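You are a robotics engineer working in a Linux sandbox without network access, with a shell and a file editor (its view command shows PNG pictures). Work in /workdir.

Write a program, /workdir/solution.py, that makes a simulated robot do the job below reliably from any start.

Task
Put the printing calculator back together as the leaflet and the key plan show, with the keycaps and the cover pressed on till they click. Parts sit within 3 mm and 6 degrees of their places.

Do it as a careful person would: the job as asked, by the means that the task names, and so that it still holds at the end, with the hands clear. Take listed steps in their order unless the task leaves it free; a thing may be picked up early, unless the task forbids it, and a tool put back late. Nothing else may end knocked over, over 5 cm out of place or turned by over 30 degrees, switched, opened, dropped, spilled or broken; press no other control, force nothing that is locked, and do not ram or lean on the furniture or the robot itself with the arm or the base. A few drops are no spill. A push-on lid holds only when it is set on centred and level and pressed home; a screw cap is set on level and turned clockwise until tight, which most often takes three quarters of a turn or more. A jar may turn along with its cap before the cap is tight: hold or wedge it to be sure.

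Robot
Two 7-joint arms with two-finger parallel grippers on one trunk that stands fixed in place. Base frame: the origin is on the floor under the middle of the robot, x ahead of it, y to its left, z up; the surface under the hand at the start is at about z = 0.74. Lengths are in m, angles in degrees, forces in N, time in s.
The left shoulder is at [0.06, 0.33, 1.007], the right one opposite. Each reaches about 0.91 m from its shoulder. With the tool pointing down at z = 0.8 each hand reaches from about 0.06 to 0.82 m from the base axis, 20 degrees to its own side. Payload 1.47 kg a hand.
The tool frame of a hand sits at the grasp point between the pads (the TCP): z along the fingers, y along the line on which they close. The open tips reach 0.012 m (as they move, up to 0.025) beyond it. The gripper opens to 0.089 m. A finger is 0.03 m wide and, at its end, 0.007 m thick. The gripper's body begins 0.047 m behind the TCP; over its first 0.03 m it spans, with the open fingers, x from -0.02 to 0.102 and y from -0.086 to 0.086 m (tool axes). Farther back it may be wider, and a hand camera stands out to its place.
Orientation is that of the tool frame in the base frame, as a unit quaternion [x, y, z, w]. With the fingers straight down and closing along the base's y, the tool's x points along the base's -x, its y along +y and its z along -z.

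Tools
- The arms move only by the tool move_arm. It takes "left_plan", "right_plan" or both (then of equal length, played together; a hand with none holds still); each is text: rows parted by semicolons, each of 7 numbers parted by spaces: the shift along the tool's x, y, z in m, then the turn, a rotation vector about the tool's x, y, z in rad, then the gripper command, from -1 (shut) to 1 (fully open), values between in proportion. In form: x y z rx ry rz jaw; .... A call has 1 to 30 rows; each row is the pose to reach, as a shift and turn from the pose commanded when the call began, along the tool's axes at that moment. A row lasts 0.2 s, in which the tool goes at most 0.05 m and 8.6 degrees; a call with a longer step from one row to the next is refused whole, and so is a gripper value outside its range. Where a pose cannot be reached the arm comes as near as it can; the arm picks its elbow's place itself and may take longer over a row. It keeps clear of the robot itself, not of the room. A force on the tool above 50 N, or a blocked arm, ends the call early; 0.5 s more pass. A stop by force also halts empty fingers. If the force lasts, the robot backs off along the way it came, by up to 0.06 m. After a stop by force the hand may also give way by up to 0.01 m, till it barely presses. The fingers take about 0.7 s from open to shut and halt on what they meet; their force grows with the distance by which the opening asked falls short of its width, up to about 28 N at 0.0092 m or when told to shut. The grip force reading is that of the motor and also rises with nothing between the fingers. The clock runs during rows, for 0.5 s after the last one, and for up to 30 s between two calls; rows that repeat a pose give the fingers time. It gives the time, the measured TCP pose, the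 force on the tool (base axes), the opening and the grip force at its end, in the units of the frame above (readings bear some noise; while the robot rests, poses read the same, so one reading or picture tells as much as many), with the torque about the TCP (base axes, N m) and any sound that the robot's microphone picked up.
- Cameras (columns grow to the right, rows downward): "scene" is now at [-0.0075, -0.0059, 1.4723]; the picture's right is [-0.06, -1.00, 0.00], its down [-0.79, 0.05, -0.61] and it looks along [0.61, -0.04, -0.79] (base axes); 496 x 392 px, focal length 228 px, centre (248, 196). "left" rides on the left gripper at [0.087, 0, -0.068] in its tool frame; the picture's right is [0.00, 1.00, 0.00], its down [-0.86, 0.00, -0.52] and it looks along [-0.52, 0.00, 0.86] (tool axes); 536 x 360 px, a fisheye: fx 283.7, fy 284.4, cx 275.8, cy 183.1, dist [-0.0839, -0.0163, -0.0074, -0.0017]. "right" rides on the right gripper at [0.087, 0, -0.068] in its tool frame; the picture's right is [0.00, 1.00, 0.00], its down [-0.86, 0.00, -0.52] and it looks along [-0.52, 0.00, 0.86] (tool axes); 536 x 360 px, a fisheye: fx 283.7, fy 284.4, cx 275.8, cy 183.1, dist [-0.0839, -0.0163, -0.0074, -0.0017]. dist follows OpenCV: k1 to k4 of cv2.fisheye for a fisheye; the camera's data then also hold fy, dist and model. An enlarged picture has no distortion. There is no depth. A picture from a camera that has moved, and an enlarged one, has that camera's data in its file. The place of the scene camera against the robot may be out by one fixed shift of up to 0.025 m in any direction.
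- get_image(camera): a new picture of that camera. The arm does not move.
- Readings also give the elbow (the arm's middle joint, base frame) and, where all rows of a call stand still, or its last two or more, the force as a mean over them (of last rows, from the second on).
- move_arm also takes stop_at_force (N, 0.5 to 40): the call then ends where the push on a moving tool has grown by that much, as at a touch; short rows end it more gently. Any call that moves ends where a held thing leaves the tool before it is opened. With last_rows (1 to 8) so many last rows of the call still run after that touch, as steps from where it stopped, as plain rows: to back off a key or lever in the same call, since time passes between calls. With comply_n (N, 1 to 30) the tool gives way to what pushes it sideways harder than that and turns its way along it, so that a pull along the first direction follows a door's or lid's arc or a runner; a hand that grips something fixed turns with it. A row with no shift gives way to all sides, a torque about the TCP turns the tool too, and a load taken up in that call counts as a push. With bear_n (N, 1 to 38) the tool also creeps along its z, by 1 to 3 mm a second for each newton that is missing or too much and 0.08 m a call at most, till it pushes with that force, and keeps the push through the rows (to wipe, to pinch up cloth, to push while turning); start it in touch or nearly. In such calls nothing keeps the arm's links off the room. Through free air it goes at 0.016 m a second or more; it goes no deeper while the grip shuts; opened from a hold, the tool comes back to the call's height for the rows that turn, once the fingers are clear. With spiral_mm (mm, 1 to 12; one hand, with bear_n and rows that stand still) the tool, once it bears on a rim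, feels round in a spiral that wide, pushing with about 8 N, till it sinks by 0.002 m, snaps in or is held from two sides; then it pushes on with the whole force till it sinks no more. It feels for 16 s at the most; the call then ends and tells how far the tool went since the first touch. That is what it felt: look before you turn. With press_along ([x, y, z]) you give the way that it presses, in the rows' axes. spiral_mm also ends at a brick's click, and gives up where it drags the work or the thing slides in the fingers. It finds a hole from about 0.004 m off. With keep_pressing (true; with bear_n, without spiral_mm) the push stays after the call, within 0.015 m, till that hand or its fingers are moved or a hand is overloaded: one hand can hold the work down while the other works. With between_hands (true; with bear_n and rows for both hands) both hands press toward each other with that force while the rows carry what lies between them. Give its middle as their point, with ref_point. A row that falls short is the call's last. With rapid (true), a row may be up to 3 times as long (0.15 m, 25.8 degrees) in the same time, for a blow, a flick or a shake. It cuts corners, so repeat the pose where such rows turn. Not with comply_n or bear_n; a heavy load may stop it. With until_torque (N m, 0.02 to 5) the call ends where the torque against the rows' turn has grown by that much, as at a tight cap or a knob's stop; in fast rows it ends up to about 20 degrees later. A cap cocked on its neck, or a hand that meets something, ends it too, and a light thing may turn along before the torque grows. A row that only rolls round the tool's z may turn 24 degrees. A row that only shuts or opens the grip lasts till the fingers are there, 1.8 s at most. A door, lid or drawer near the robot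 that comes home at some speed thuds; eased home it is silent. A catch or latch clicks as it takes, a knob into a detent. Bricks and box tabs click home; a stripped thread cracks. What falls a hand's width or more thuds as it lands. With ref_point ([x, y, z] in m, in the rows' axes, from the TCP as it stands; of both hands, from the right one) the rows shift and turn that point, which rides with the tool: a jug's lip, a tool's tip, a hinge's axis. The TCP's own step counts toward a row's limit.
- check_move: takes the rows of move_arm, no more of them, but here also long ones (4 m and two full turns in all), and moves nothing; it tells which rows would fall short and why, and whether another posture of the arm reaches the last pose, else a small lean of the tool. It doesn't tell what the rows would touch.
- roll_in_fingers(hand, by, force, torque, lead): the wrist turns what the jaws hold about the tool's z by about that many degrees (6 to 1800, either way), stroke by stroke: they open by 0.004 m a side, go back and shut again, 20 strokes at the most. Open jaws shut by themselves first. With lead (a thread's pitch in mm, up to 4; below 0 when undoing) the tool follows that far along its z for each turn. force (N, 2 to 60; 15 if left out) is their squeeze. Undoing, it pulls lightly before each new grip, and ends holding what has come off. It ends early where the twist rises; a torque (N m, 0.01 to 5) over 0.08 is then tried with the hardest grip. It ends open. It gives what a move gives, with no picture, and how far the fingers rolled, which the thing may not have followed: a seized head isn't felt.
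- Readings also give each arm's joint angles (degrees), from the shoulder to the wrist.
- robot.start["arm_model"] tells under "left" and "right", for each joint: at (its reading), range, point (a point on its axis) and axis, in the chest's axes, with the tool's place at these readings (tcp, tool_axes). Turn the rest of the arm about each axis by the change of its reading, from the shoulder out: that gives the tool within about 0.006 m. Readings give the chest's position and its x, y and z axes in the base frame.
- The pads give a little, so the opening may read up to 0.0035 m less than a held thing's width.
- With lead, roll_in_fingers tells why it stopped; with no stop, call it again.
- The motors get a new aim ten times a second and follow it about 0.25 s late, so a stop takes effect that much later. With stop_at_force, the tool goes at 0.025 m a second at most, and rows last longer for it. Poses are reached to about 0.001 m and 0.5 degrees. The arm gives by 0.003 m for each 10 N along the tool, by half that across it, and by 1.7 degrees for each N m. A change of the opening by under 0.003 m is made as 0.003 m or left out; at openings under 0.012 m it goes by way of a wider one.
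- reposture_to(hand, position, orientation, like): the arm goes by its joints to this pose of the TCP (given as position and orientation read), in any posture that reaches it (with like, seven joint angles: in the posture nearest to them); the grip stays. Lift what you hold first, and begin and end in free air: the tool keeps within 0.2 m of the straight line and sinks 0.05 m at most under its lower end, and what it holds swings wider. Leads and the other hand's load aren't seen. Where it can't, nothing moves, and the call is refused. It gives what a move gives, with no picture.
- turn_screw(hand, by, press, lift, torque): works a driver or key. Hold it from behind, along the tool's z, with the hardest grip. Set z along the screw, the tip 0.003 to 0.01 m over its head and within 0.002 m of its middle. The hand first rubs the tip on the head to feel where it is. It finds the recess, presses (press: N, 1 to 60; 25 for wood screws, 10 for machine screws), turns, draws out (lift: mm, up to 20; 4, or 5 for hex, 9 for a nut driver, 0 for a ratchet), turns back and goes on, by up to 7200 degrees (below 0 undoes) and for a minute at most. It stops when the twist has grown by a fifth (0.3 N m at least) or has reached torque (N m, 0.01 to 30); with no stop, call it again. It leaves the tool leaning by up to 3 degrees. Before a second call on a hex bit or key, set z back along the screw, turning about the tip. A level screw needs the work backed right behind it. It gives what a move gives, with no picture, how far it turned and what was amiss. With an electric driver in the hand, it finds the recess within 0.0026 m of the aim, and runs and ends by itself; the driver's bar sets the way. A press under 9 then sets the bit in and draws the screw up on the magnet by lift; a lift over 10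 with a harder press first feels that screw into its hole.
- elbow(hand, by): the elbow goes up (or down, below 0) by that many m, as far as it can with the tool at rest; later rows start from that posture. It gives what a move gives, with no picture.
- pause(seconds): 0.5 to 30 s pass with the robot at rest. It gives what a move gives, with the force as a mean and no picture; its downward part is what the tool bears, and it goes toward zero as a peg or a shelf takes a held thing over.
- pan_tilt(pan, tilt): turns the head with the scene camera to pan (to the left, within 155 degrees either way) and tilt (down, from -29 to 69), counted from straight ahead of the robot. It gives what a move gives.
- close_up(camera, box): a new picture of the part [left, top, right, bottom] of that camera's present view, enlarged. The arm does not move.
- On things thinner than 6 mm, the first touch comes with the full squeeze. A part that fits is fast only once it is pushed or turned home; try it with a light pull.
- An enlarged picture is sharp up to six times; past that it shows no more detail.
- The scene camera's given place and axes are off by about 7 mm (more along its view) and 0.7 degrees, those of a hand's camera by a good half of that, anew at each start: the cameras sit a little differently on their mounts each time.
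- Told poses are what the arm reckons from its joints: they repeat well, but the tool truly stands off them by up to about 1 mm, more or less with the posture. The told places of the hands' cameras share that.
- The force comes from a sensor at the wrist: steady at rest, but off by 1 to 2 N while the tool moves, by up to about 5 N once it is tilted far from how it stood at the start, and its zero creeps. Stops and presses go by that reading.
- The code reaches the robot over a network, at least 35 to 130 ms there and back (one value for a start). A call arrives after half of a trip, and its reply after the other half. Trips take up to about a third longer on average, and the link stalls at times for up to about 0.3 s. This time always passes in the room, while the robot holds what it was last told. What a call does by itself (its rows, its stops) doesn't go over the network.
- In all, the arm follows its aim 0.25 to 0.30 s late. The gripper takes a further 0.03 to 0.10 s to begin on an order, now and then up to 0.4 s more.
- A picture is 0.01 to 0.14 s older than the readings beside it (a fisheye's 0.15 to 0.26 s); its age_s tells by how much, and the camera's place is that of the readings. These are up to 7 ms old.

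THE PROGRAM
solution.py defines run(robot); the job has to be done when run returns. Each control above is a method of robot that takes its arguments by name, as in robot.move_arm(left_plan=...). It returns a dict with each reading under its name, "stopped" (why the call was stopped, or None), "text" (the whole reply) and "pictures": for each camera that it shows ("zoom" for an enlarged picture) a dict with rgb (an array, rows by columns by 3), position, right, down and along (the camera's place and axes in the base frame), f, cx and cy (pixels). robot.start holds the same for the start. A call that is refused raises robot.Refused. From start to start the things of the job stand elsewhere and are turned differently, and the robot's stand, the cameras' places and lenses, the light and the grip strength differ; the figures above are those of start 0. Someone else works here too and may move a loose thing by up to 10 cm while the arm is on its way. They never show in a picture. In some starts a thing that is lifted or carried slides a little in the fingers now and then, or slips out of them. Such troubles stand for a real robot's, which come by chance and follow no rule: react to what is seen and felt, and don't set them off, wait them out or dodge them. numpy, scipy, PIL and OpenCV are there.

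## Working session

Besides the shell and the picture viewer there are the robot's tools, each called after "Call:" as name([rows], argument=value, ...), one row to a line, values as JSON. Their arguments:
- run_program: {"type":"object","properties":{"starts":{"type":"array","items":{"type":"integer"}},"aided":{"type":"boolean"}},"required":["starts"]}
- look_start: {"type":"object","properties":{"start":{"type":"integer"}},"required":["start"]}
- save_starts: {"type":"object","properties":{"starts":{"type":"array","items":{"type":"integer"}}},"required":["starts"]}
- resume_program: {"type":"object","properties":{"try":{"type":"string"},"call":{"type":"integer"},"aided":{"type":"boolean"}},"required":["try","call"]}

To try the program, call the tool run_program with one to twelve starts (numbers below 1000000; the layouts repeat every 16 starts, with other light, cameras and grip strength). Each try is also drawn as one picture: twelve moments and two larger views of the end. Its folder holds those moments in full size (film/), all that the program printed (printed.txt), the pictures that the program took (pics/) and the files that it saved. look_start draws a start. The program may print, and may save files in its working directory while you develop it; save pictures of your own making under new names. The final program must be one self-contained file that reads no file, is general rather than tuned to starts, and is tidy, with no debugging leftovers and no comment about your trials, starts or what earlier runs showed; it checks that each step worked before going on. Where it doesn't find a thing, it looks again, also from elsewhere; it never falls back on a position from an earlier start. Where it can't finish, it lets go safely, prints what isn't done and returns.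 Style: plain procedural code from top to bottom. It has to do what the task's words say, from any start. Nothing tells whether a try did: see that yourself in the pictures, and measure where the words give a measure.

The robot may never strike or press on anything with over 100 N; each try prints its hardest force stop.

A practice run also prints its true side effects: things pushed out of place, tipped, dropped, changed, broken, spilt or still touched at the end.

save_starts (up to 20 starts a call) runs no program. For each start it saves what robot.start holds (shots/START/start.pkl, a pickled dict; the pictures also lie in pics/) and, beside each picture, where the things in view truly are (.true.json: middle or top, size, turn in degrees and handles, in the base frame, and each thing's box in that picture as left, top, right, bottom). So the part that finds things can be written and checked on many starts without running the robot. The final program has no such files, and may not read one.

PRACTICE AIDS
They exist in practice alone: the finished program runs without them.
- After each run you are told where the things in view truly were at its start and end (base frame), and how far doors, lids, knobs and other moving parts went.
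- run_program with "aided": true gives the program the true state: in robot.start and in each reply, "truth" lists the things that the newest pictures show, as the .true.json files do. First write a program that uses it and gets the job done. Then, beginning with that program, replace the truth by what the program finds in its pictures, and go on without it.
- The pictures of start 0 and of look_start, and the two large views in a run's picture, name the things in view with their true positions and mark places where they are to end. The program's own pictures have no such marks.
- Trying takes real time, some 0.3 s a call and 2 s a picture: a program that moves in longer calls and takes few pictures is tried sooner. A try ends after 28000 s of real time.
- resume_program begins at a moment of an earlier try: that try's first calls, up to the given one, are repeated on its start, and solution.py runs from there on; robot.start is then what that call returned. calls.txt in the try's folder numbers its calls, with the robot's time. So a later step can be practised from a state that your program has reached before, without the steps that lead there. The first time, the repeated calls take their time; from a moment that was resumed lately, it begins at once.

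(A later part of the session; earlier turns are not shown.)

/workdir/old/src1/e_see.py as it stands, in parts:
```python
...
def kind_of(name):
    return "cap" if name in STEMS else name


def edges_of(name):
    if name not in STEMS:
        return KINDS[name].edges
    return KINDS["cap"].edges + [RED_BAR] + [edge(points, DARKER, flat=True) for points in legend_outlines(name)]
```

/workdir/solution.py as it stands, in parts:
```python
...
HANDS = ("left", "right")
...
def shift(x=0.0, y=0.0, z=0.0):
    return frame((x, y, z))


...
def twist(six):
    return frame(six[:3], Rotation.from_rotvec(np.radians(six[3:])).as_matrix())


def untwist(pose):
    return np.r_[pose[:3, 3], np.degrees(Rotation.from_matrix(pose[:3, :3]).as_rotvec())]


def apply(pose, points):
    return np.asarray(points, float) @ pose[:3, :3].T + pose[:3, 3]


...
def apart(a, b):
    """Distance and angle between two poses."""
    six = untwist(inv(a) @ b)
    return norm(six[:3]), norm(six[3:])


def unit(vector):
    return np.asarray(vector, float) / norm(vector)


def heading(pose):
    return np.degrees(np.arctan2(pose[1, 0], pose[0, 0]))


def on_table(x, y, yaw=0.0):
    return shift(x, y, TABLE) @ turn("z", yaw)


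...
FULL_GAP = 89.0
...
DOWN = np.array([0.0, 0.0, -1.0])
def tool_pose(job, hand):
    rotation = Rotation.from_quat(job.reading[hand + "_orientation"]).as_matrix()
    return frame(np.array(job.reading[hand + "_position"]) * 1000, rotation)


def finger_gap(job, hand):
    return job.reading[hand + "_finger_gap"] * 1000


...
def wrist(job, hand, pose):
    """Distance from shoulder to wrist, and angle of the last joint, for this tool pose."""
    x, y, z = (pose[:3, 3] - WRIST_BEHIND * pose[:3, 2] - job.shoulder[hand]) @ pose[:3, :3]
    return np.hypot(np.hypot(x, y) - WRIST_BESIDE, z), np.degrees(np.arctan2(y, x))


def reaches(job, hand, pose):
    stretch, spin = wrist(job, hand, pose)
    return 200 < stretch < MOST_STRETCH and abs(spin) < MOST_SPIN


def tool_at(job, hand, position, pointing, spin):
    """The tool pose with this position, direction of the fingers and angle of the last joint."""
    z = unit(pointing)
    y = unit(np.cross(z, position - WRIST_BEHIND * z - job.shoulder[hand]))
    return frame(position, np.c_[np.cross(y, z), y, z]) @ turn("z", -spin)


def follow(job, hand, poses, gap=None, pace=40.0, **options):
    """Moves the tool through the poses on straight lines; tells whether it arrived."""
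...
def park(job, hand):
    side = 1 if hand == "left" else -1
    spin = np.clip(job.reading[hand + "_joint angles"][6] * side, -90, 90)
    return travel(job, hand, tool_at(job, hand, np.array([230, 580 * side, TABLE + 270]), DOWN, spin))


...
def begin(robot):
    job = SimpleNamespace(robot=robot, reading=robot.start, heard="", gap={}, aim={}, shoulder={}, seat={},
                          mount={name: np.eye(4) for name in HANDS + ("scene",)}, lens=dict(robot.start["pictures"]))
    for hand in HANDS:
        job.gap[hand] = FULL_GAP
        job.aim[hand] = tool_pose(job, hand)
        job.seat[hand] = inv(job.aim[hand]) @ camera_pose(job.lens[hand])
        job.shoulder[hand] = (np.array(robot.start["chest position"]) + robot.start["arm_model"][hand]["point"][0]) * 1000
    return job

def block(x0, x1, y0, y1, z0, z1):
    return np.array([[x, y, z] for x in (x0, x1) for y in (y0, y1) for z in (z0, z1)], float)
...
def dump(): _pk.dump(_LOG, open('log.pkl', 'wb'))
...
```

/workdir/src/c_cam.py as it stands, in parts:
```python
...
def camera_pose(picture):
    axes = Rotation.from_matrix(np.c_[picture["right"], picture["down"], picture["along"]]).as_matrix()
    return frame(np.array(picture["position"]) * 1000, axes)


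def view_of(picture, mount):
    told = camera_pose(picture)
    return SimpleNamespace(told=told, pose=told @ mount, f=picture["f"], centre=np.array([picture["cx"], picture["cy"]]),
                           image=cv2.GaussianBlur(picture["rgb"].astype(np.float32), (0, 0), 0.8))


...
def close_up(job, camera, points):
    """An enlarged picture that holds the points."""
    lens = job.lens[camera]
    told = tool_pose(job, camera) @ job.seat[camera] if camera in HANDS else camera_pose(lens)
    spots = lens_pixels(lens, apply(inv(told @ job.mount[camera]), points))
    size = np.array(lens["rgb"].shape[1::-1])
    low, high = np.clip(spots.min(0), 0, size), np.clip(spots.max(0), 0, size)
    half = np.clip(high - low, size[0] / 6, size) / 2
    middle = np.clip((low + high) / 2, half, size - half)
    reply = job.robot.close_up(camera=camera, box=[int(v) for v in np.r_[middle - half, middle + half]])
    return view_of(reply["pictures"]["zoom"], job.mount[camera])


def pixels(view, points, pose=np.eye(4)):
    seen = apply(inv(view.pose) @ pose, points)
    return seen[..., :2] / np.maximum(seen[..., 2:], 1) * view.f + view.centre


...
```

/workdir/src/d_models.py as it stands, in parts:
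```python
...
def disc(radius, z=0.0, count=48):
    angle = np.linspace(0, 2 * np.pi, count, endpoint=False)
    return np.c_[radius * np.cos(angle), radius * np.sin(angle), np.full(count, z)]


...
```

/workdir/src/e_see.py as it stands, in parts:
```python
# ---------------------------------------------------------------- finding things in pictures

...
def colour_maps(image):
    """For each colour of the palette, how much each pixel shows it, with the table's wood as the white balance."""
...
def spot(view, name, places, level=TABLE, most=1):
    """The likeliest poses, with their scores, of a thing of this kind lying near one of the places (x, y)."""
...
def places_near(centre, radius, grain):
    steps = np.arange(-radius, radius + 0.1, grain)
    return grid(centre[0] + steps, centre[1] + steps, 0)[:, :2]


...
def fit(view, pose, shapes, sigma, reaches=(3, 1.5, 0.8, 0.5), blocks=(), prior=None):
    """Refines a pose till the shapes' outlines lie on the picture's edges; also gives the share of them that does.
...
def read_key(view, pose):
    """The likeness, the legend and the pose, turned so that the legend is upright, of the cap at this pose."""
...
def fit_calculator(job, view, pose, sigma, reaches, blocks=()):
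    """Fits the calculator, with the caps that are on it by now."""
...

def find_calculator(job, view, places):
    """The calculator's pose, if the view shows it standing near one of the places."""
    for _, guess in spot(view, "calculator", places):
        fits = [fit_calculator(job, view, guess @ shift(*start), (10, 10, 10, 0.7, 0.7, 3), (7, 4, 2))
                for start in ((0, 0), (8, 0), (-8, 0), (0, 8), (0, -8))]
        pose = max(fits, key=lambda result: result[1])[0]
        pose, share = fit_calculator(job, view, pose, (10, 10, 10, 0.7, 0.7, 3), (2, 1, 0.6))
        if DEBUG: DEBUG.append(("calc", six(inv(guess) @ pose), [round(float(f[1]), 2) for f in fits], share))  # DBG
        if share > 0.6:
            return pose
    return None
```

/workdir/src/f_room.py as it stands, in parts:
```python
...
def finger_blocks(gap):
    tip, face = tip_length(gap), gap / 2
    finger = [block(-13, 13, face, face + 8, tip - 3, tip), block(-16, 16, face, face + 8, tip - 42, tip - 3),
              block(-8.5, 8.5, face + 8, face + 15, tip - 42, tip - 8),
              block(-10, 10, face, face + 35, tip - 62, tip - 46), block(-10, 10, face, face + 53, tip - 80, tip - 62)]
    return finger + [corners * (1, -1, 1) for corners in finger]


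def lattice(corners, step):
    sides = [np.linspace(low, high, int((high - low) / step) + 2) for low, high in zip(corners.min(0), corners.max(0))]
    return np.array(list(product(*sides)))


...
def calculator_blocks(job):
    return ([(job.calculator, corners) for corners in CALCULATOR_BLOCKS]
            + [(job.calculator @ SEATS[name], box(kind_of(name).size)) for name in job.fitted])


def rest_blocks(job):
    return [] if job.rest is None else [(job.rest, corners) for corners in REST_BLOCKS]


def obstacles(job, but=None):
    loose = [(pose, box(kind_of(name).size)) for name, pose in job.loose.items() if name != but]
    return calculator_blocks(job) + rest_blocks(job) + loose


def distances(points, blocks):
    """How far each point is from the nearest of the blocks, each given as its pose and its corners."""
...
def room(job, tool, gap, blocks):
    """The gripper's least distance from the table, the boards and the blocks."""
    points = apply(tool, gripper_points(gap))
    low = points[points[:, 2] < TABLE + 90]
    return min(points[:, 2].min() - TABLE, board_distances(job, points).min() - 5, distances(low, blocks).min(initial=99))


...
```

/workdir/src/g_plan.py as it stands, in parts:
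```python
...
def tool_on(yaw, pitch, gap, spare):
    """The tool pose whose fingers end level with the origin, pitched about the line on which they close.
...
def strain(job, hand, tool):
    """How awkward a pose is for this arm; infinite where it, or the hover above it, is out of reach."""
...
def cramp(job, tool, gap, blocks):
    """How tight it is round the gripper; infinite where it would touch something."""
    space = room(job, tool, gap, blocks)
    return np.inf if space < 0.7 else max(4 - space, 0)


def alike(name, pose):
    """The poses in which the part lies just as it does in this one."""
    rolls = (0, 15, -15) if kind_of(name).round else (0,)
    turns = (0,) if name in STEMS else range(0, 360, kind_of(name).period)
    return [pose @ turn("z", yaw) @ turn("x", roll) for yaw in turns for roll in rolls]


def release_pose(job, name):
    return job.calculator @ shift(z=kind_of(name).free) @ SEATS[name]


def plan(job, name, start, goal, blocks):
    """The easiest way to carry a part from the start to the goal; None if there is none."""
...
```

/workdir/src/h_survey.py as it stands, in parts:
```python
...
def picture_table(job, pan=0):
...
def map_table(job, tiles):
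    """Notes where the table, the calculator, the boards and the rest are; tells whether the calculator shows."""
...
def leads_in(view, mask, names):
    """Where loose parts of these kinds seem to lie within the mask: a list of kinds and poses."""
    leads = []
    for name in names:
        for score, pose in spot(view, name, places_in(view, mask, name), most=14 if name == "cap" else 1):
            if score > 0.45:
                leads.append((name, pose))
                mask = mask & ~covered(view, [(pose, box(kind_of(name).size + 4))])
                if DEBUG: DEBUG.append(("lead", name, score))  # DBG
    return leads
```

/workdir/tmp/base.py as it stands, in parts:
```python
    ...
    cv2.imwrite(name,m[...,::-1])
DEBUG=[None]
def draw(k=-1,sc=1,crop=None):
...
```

```bash
cd /workdir; python - <<'E'
s=open('src/e_see.py').read()
a=s.index('def find_calculator')
s=s[:a]+'''def find_calculator(job, view, places):
    """The calculator's pose, if the view shows it standing near one of the places."""
    best, best_share = None, 0.6
    for _, guess in spot(view, "calculator", places):
        for start in sorted(places_near((0, 0), 20, 10), key=norm):
            pose, share = fit_calculator(job, view, guess @ shift(*start), (10, 10, 10, 0.7, 0.7, 3), (7, 4, 2, 1, 0.6))
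            if share > best_share:
                best, best_share = pose, share
            if share > 0.8:
                break
    P("   calculator found", best_share)  # DBG
    return best


'''
open('src/e_see.py','w').write(s)
s=open('src/c_cam.py').read()
s=s.replace("    return view_of(reply[\"pictures\"][\"zoom\"], job.mount[camera])","    return view_of(reply[\"pictures\"][\"zoom\"], job.mount[camera])")
open('src/c_cam.py','w').write(s)
s=open('src/h_survey.py').read()
s=s.replace('''                if DEBUG: DEBUG.append(("lead", name, score))  # DBG\n''','')
open('src/h_survey.py','w').write(s)
E
cat > src/i_look.py <<'E'
# ---------------------------------------------------------------- looking with the hand cameras

def own_fingers(job, hand):
    return [(tool_pose(job, hand), corners) for corners in finger_blocks(finger_gap(job, hand))]


def lookout(job, hand, target, distance, lean, spin):
    """The tool pose from which the hand's camera has the target in its middle; None if the arm can't get there."""
    outward = unit(np.r_[(target - job.shoulder[hand])[:2], 0])
    tool = shift(*target)
    for _ in range(3):
        tool = tool_at(job, hand, tool[:3, 3], DOWN + lean * outward, spin)
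        tool = shift(*target - apply(tool @ job.seat[hand], (0, 0, distance))) @ tool
    clear = job.map is None or room(job, tool, FULL_GAP, obstacles(job)) > 15
    return tool if clear and reaches(job, hand, tool) else None


def calculator_view(job, hand):
    view = close_up(job, hand, apply(job.calculator, block(-110, 110, -145, 145, 30, 30)))
    view.colours = colour_maps(view.image)
    return view


def calibrate(job, hand):
    """Works out how the hand's camera sits on its mount from views of the calculator; tells whether they agree."""
    target = apply(job.calculator, (0, -25, 35))
    tools = [lookout(job, hand, target, 250, lean, spin) for spin in range(-120, 121, 30) for lean in (0.15, 0.55, 1.0)]
    tools = [tool for tool in tools if tool is not None]
    chosen = [0] if tools else []
    while 0 < len(chosen) < min(5, len(tools)):
        chosen.append(np.argmax([min(apart(tool, tools[i])[1] for i in chosen) for tool in tools]))
    sightings = []
    for i in sorted(chosen):
        if go(job, hand, tools[i], FULL_GAP):
            view = calculator_view(job, hand)
            pose = find_calculator(job, view, places_near(job.calculator[:2, 3], 50, 5))
            if pose is not None:
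                job.calculator = pose
                sightings.append((view.told, inv(view.pose) @ pose))
    if len(sightings) < 3:
        return False

    def misfits(guess):
        standing = on_table(*guess[6:9]) @ shift(z=guess[9])
        seen = [untwist(inv(standing) @ told @ twist(guess[:6]) @ pose) / (0.6, 0.6, 0.6, 0.2, 0.2, 0.15)
                for told, pose in sightings]
        return np.r_[np.ravel(seen), guess[:6] / (5, 5, 9, 0.5, 0.5, 0.5), guess[9] / 0.2]

    solution = least_squares(misfits, np.r_[np.zeros(6), job.calculator[:2, 3], heading(job.calculator), 0])
    P("calibrated", hand, len(tools), len(sightings), solution.x, abs(solution.fun).max(), solution.fun[:-7].reshape(-1, 6).std(0))  # DBG
    if abs(solution.fun).max() > 6:
        return False
    job.mount[hand], job.calculator = twist(solution.x[:6]), on_table(*solution.x[6:9])
    return True


def calibrate_scene(job):
    """Shifts the scene camera's place till it shows the calculator where the hands have found it."""
    picture_table(job)
    view = calculator_view(job, "scene")
    seen = find_calculator(job, view, places_near(job.calculator[:2, 3], 60, 5))
    if seen is None or apart(seen, job.calculator)[1] > 3:
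        return False
    job.mount["scene"] = inv(view.told) @ job.calculator @ inv(seen) @ view.pose
    P("scene mount", six(job.mount["scene"]))  # DBG
    return True


def locate(job, hand, name, guess, within):
    """Looks for a loose part of this kind near the guess; gives its own name and its pose, or None."""
    kind = kind_of(name)
    span = norm(kind.size[:2]) / 2 + within + 12
    view = close_up(job, hand, block(-span, span, -span, span, 0, 0) + guess[:3, 3])
    view.colours = colour_maps(view.image)
    blocks = own_fingers(job, hand) + calculator_blocks(job)
    raised = distances(apply(guess, lattice(box(kind.size), 6)), rest_blocks(job)).min() < 6
    height, tilt = (8, 12) if raised else (0.7, 0.3)
    sigma = (8, 8, height, 0.01 if kind.round else tilt, tilt, 10)
    found = spot(view, name, places_near(guess[:2, 3], within, kind.grain))
    if not found or found[0][0] < 0.4:
        P("   not spotted", name, found)  # DBG
        return None
    pose, share = fit(view, found[0][1], kind.edges, sigma, (3 * kind.grain, 1.5 * kind.grain, 1.5, 0.8, 0.5), blocks)
    likeness = 1.0
    if kind is KINDS["cap"]:
        likeness, name, pose = read_key(view, pose)
    P("   located", name, "score %.2f share %.2f likeness %.2f" % (found[0][0], share, likeness), six(pose), "off", (pose - guess)[:3, 3], raised)  # DBG
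    snap("locate " + name)  # DBG
    return (name, pose) if share > 0.45 and likeness > 0.85 else None


def look_down_on(job, point):
    """Brings a hand's camera over the point, unless one is there already; gives that hand, or None."""
    hands = sorted(HANDS, key=lambda hand: norm((point - job.shoulder[hand])[:2]))
    for hand in hands:
        camera = job.aim[hand] @ job.seat[hand]
        aside = apply(inv(camera), point)
        if norm((camera[:3, 3] - point)[:2]) < 90 and 170 < aside[2] < 260 and norm(aside[:2]) < 80:
            return hand
    for lean, hand in product((0.55, 0.8, 1.1, 0.25), hands):
        tool = lookout(job, hand, point, 215, lean, 0)
        if tool is not None and go(job, hand, tool, FULL_GAP):
            return hand
    return None


def inspect(job, name, guess):
    hand = look_down_on(job, guess[:3, 3])
    found = hand and locate(job, hand, name, guess, 14)
    if found and found[0] not in job.fitted:
        job.loose[found[0]] = found[1]


def missing_kinds(job):
    missing = [name for name in SEATS if name not in job.fitted and name not in job.loose]
    return [name for name in ("cover", "roll", "cartridge", "platen") if name in missing] + ["cap"] * any(
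        name in STEMS for name in missing)


def survey(job):
    """Brings the map and the places of the loose parts up to date; tells whether the calculator was found."""
    if not any(map_table(job, picture_table(job, pan)) for pan in (0, 15, -15)):
        return False
    known, job.loose = job.loose, {}
    leads = []
    for name, pose in leads_in(job.map, job.map.islands, missing_kinds(job)):
        same = [other for other in known if kind_of(other) is kind_of(name) and norm((known[other] - pose)[:2, 3]) < 7
                and (name == "cap" or abs((heading(known[other]) - heading(pose) + 90) % 180 - 90) < 15)]
        if same:
            job.loose[same[0]] = known.pop(same[0])
        else:
            leads.append((name, pose))
    leads += known.items()
    P("survey: kept", list(job.loose), "leads", [(n, p[:2, 3].round()) for n, p in leads])  # DBG
    here = np.array([300, -600])
    while leads:
        name, pose = leads.pop(np.argmin([norm(pose[:2, 3] - here) + 500 * (pose[1, 3] > 0) for _, pose in leads]))
        here = pose[:2, 3]
        inspect(job, name, pose)
    return True


E
cat > src/j_hands.py <<'E'
# ---------------------------------------------------------------- picking up and letting go

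def holds_on(job, way):
    return -4.5 < finger_gap(job, way.hand) - way.grip.width < 3


def lower(job, hand, tool, force, pace=2.0):
    """Lowers the tool to this pose unless it touches something; gives the height by which it stays above it."""
    follow(job, hand, [tool], pace=pace, stop_at_force=force)
    return tool_pose(job, hand)[2, 3] - tool[2, 3]


def let_go(job, way, rise=HOVER):
    follow(job, way.hand, [], way.grip.width + OPENING)
    follow(job, way.hand, [shift(z=rise) @ job.aim[way.hand]], pace=15)


def pick(job, name, way):
    """Takes the part in the planned way and notes where it sits in the fingers; tells whether it is held."""
    hand, grip = way.hand, way.grip
    if not go(job, hand, shift(z=HOVER) @ way.start @ grip.pose, grip.width + OPENING):
        return False
    found = locate(job, hand, name, job.loose.pop(name), 8)
    if not found:
        return False
    job.loose[found[0]] = found[1]
    start = min(alike(name, found[1]), key=lambda pose: apart(pose, way.start)[1])
    if found[0] != name or room(job, start @ grip.pose, grip.width + OPENING, obstacles(job, but=name)) < 0:
        return False
    tool = start @ grip.pose
    follow(job, hand, [shift(z=kind_of(name).size[2] + 5) @ tool], pace=20)
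    short = lower(job, hand, tool, 6, pace=5)
    tell(job, hand, "   down short %.1f" % short)  # DBG
    if short < 2:
        follow(job, hand, [], 0)
        way.held = inv(tool_pose(job, hand)) @ start
        tell(job, hand, "   shut")  # DBG
        if holds_on(job, way):
            del job.loose[name]
            follow(job, hand, [shift(z=HOVER) @ tool], pace=15)
            return holds_on(job, way)
    let_go(job, way)
    return False


def measure_held(job, name, way):
    """Notes how the part sits in the fingers now; tells whether it shows there."""
    tool, kind = tool_pose(job, way.hand), kind_of(name)
    view = close_up(job, way.hand, apply(tool @ way.held, box(kind.size + 16)))
    fingers = own_fingers(job, way.hand)
    axes = abs(way.held[:3, :3].T)
    sigma = np.r_[axes @ (3, 1, 3), axes @ (1.5, 8, 1.5)] * (1, 1, 1, 0.001 if kind.round else 1, 1, 1)
    pose, share = fit(view, tool @ way.held, edges_of(name), sigma, (2.5, 1.5, 0.8, 0.5, 0.3), fingers)
    P("   held", name, "share %.2f" % share, "change", six(inv(way.held) @ inv(tool) @ pose))  # DBG
    snap("held " + name)  # DBG
    if share < 0.4:
        return False
    way.held = inv(tool) @ pose
    return True


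def measure_calculator(job, hand, blocks=()):
    """Refines the calculator's pose from where the hand is; tells whether it stands where it was."""
    view = close_up(job, hand, apply(job.calculator, block(-80, 80, -120, 58, 30, 45)))
    pose, share = fit_calculator(job, view, job.calculator, (3, 3, 2, 0.3, 0.3, 1), (4, 2, 1, 0.6, 0.4),
                                 own_fingers(job, hand) + list(blocks))
    P("   calc share %.2f" % share, "change", six(inv(job.calculator) @ pose))  # DBG
    snap("calc")  # DBG
    if share > 0.5:
        job.calculator = pose
    return share > 0.5


# ---------------------------------------------------------------- putting a part on the calculator

TRIALS = np.vstack([(0, 0, 0), disc(0.9, count=6), disc(1.8, count=10)])


def put_on(job, name, way):
    """Sets the held part into its seat and lets go; tells whether it went in."""
    hand, kind = way.hand, kind_of(name)
    seat = inv(job.calculator) @ shift(z=-kind.free) @ way.goal

    def tool_for(height, aside=(0, 0, 0)):
        return job.calculator @ shift(*aside) @ shift(z=height) @ seat @ inv(way.held)

    go(job, hand, tool_for(kind.rim + 24))
    for height in (kind.rim + 5, kind.rim + 2.5):
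        if not (holds_on(job, way) and measure_held(job, name, way)):
            return False
        if not measure_calculator(job, hand, [(tool_pose(job, hand) @ way.held, box(kind.size))]):
            return False
        follow(job, hand, [tool_for(height)], pace=4, stop_at_force=6)
        tell(job, hand, "   above")  # DBG
    for aside in TRIALS:
        follow(job, hand, [tool_for(kind.rim + 2.5, aside)], pace=10)
        tell(job, hand, "   from")  # DBG
        short = lower(job, hand, tool_for(kind.free, aside), 6)
        tell(job, hand, "   trial %s short %.1f" % (aside, short))  # DBG
        if not holds_on(job, way):
            return False
        if short < 2.5:
            let_go(job, way, 20)
            return True
        follow(job, hand, [shift(z=3) @ job.aim[hand]], pace=10)
    return False


def press(job, name):
    """Presses on the part with the shut fingertips till it clicks; tells whether it did."""
    top = job.calculator @ SEATS[name] @ shift(z=kind_of(name).size[2] / 2)
    blocks = obstacles(job)
    tools = [(hand, top @ tool_on(yaw, pitch, 0, 0)) for hand in HANDS for yaw in range(0, 360, 90) for pitch in PITCHES[:7]]
    costs = [strain(job, hand, tool) + cramp(job, tool, 0, blocks) + sum(apart(tool, job.aim[hand])) / 60 for hand, tool in tools]
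    if min(costs) == np.inf:
        return False
    hand, tool = tools[np.argmin(costs)]
    above = shift(z=kind_of(name).rim + 6) @ tool
    if apart(above, job.aim[hand])[1] < 15:
        follow(job, hand, [], 0)
        follow(job, hand, [above], pace=15)
    else:
        go(job, hand, above, 0)
    for force in (24, 32, 40):
        short = lower(job, hand, shift(z=-30) @ tool, force) - 30
        clicked = "snap" in job.heard or "click" in job.heard
        tell(job, hand, "   press %d at %.1f" % (force, short))  # DBG
        follow(job, hand, [shift(z=4) @ tool], pace=10)
        if clicked:
            break
    follow(job, hand, [shift(z=HOVER) @ tool], 40, pace=20)
    return clicked


def sits_right(job, name, hand):
    """Whether the hand's camera shows the part in its seat."""
    if not measure_calculator(job, hand, [(job.calculator @ SEATS[name], box(kind_of(name).size))]):
        return False
    seat = job.calculator @ SEATS[name]
    view = close_up(job, hand, apply(seat, box(kind_of(name).size + 16)))
    sigma = (1, 1, 3, 0.01 if kind_of(name).round else 2, 2, 2)
    pose, share = fit(view, seat, edges_of(name), sigma, (3, 1.5, 0.8, 0.5), own_fingers(job, hand) + calculator_blocks(job))
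    P("   seated", name, "share %.2f" % share, six(inv(seat) @ pose))  # DBG
    snap("seated " + name)  # DBG
    distance, angle = apart(seat, pose)
    return share > 0.4 and distance < 2 and angle < 4


E
cat > src/k_run.py <<'E'
# ---------------------------------------------------------------- the job

def begin(robot):
    job = SimpleNamespace(robot=robot, reading=robot.start, heard="", gap={}, aim={}, shoulder={}, seat={},
                          mount={camera: np.eye(4) for camera in HANDS + ("scene",)}, lens=dict(robot.start["pictures"]),
                          map=None, calculator=np.eye(4), rest=None, loose={}, fitted=[])
    for hand in HANDS:
        job.gap[hand] = FULL_GAP
        job.aim[hand] = tool_pose(job, hand)
        job.seat[hand] = inv(job.aim[hand]) @ camera_pose(job.lens[hand])
        job.shoulder[hand] = (np.array(robot.start["chest position"]) + robot.start["arm_model"][hand]["point"][0]) * 1000
    return job


def get_ready(job):
    for pan in (0, 15, -15):
        if map_table(job, picture_table(job, pan)) and all(calibrate(job, hand) for hand in HANDS) and calibrate_scene(job):
            return survey(job)
    return False


def run(robot):
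    job = begin(robot)
    get_ready(job)
    P("loose", {n: p[:3, 3].round(1).tolist() + [round(heading(p))] for n, p in job.loose.items()})  # DBG
    save(job)  # DBG
    for name in SEATS:
        P("=====", name, job.reading["time"])  # DBG
        if name not in job.loose:
            continue
        way = plan(job, name, job.loose[name], release_pose(job, name), obstacles(job, but=name))
        if way is None:
            P("NO PLAN")  # DBG
            continue
        P("   plan", way.hand, "cost %.1f" % way.cost, six(way.grip.pose), wrist(job, way.hand, way.start @ way.grip.pose), wrist(job, way.hand, way.goal @ way.grip.pose))  # DBG
        if not pick(job, name, way):
            P("PICK FAILED")  # DBG
            continue
        if not put_on(job, name, way):
            P("PUT FAILED")  # DBG
            break
        if kind_of(name).clicks:
            P("   clicked", press(job, name))  # DBG
        else:
            follow(job, way.hand, [shift(z=25) @ job.aim[way.hand]], FULL_GAP)
        P("   sits", sits_right(job, name, min(HANDS, key=lambda hand: abs(job.aim[hand][1, 3]))))  # DBG
        job.fitted.append(name)
    for hand in HANDS:
        park(job, hand)
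E
cat > dev/dbg.py <<'E'
import pickle as _pk, time as _tm, os as _os, copy as _cp
np.set_printoptions(precision=2, suppress=True, linewidth=200, legacy='1.25')
DEBUG = [None]
_N = [0]
def P(*a):
    with open('out.txt', 'a') as f: print(*a, file=f)
def six(T): return np.round(untwist(T), 2)
def tell(job, h, tag=''):
    r = job.reading
    P(tag, h[0], 't', r['time'], 'err', np.round((tool_pose(job, h) - job.aim[h])[:3, 3], 2), '%.2f' % apart(tool_pose(job, h), job.aim[h])[1], 'F', r[h + '_contact_force'], 'gap', r[h + '_finger_gap'], 'STOP' if r['stopped'] else '', 'REACH' if 'out of reach' in r['text'] else '', job.heard)
def snap(tag):
    fits = [d for d in DEBUG[1:] if len(d) == 7]
    del DEBUG[1:]
    if not fits: return
    view, pose, points, at, miss, weight, H = fits[-1]
    im = np.clip(255 * (view.image / 255) ** 0.7, 0, 255).astype(np.uint8).copy()
    for a, e, w in zip(pixels(view, points, pose), miss, weight):
        cv2.circle(im, tuple((a * 16 - 8).astype(int)), 12, (0, 255, 0) if abs(e) < 1.2 and w > 0 else (255, 0, 0) if w > 0 else (0, 120, 255), -1, 16, 4)
    _N[0] += 1
    cv2.imwrite('f%03d_%s.jpg' % (_N[0], tag.replace(' ', '_').replace('.', 'dot')), im[..., ::-1], [cv2.IMWRITE_JPEG_QUALITY, 88])
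def save(job):
    j = _cp.copy(job); j.robot = None; j.lens = {}; j.reading = {k: v for k, v in job.reading.items() if k != 'pictures'}
    j.map = SimpleNamespace(pose=job.map.pose, f=job.map.f, centre=job.map.centre, to_boards=job.map.to_boards.astype(np.float16), to_edge=job.map.to_edge.astype(np.float16))
    _pk.dump(j, open('job.pkl', 'wb'))
E
cat > build.sh <<'E'
#!/bin/bash
# build.sh [final] : concatenates src into solution.py
cd /workdir
if [ "$1" = final ]; then cat src/[a-w]_*.py | grep -v '# DBG$' > solution.py; else cat src/[a-w]_*.py dev/dbg.py > solution.py; fi
python -c "compile(open('solution.py').read(),'s','exec')" && wc -l solution.py
E
chmod +x build.sh; ./build.sh; sed -i "s/^DEBUG=\[None\]/DEBUG=[None]\ndef P(*a): print(*a)\ndef snap(t): pass/" tmp/base.py
```

```text
1174 solution.py
```

Call:
run_program(starts=[7,14], aided=true)

```text
start 7: the program ran to its end; ended at 277 s after 163 calls; force stops 0; side effects: calc ink is still touched; picture: runs/013_start7/film.png
truly, at the start (base frame, m): printing calculator middle [0.515, -0.059, 0.765], turned -94.0 degrees; platen roller middle [0.696, -0.147, 0.748], turned -122.0 degrees; ink cartridge middle [0.592, -0.205, 0.751], turned 81.0 degrees; tally roll middle [0.712, -0.306, 0.764], turned 167.0 degrees; number keycap middle [0.463, 0.064, 0.747], turned 62.0 degrees; number keycap middle [0.507, 0.066, 0.747], turned -137.0 degrees; number keycap middle [0.625, 0.212, 0.747], turned 132.0 degrees; number keycap middle [0.566, 0.234, 0.747], turned -42.0 degrees; number keycap middle [0.705, -0.024, 0.747], turned -104.0 degrees; number keycap middle [0.529, 0.183, 0.747], turned 172.0 degrees; number keycap middle [0.575, 0.179, 0.747], turned 155.0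 degrees; number keycap middle [0.557, 0.071, 0.747], turned 71.0 degrees; number keycap middle [0.356, -0.064, 0.747], turned 130.0 degrees; number keycap middle [0.458, 0.287, 0.747], turned -84.0 degrees; number keycap middle [0.619, 0.321, 0.747], turned -28.0 degrees; number keycap middle [0.419, 0.113, 0.747], turned -147.0 degrees
truly, at the end (base frame, m): printing calculator middle [0.515, -0.059, 0.765], turned -94.0 degrees; platen roller middle [0.629, -0.184, 0.748], turned -119.0 degrees; ink cartridge middle [0.232, -0.582, 0.984], turned 78.0 degrees; tally roll middle [0.712, -0.306, 0.764], turned 167.0 degrees; number keycap middle [0.463, 0.064, 0.747], turned 62.0 degrees; number keycap middle [0.507, 0.066, 0.747], turned -137.0 degrees; number keycap middle [0.625, 0.212, 0.747], turned 132.0 degrees; number keycap middle [0.566, 0.234, 0.747], turned -42.0 degrees; number keycap middle [0.705, -0.024, 0.747], turned -104.0 degrees; number keycap middle [0.529, 0.183, 0.747], turned 172.0 degrees; number keycap middle [0.575, 0.179, 0.747], turned 155.0 degrees; number keycap middle [0.557, 0.071, 0.747], turned 71.0 degrees; number keycap middle [0.356, -0.064, 0.747], turned 130.0 degrees; number keycap middle [0.458, 0.287, 0.747], turned -84.0 degrees; number keycap middle [0.619, 0.321, 0.747], turned -28.0 degrees; number keycap middle [0.419, 0.113, 0.747], turned -147.0 degrees

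start 14: the program ran to its end; ended at 797 s after 476 calls; force stops 0; side effects: none; picture: runs/013_start14/film.png
truly, at the start (base frame, m): printing calculator middle [0.581, -0.058, 0.765], turned -94.0 degrees; platen roller middle [0.58, -0.289, 0.752], turned -154.0 degrees; ink cartridge middle [0.435, -0.205, 0.751], turned 2.0 degrees; tally roll middle [0.712, -0.214, 0.764], turned 13.0 degrees; number keycap middle [0.461, 0.312, 0.747], turned -147.0 degrees; number keycap middle [0.682, 0.343, 0.747], turned -103.0 degrees; number keycap middle [0.478, 0.086, 0.747], turned 37.0 degrees; number keycap middle [0.701, 0.218, 0.747], turned -169.0 degrees; number keycap middle [0.596, 0.067, 0.747], turned 24.0 degrees; number keycap middle [0.464, 0.161, 0.747], turned 168.0 degrees; number keycap middle [0.642, 0.197, 0.747], turned 12.0 degrees; number keycap middle [0.565, 0.281, 0.747], turned -33.0 degrees; number keycap middle [0.612, 0.246, 0.747], turned -145.0 degrees; number keycap middle [0.597, 0.131, 0.747], turned 175.0 degrees; number keycap middle [0.518, 0.262, 0.747], turned 75.0 degrees; number keycap middle [0.522, 0.131, 0.747], turned -160.0 degrees
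truly, at the end (base frame, m): printing calculator middle [0.581, -0.058, 0.765], turned -94.0 degrees; platen roller middle [0.613, -0.035, 0.784], turned -95.0 degrees; ink cartridge middle [0.608, -0.104, 0.781], turned 86.0 degrees; tally roll middle [0.674, -0.041, 0.794], turned 86.0 degrees; number keycap middle [0.535, -0.024, 0.78], turned -94.0 degrees; number keycap middle [0.682, 0.343, 0.747], turned -103.0 degrees; number keycap middle [0.478, 0.086, 0.747], turned 37.0 degrees; number keycap middle [0.562, -0.026, 0.78], turned -93.0 degrees; number keycap middle [0.506, -0.049, 0.78], turned -93.0 degrees; number keycap middle [0.564, 0.001, 0.78], turned -97.0 degrees; number keycap middle [0.479, -0.047, 0.78], turned -92.0 degrees; number keycap middle [0.537, 0.003, 0.78], turned -96.0 degrees; number keycap middle [0.56, -0.053, 0.78], turned -94.0 degrees; number keycap middle [0.508, -0.022, 0.78], turned -94.0 degrees; number keycap middle [0.483, 0.007, 0.78], turned -94.0 degrees; number keycap middle [0.533, -0.051, 0.78], turned -94.0 degrees
```

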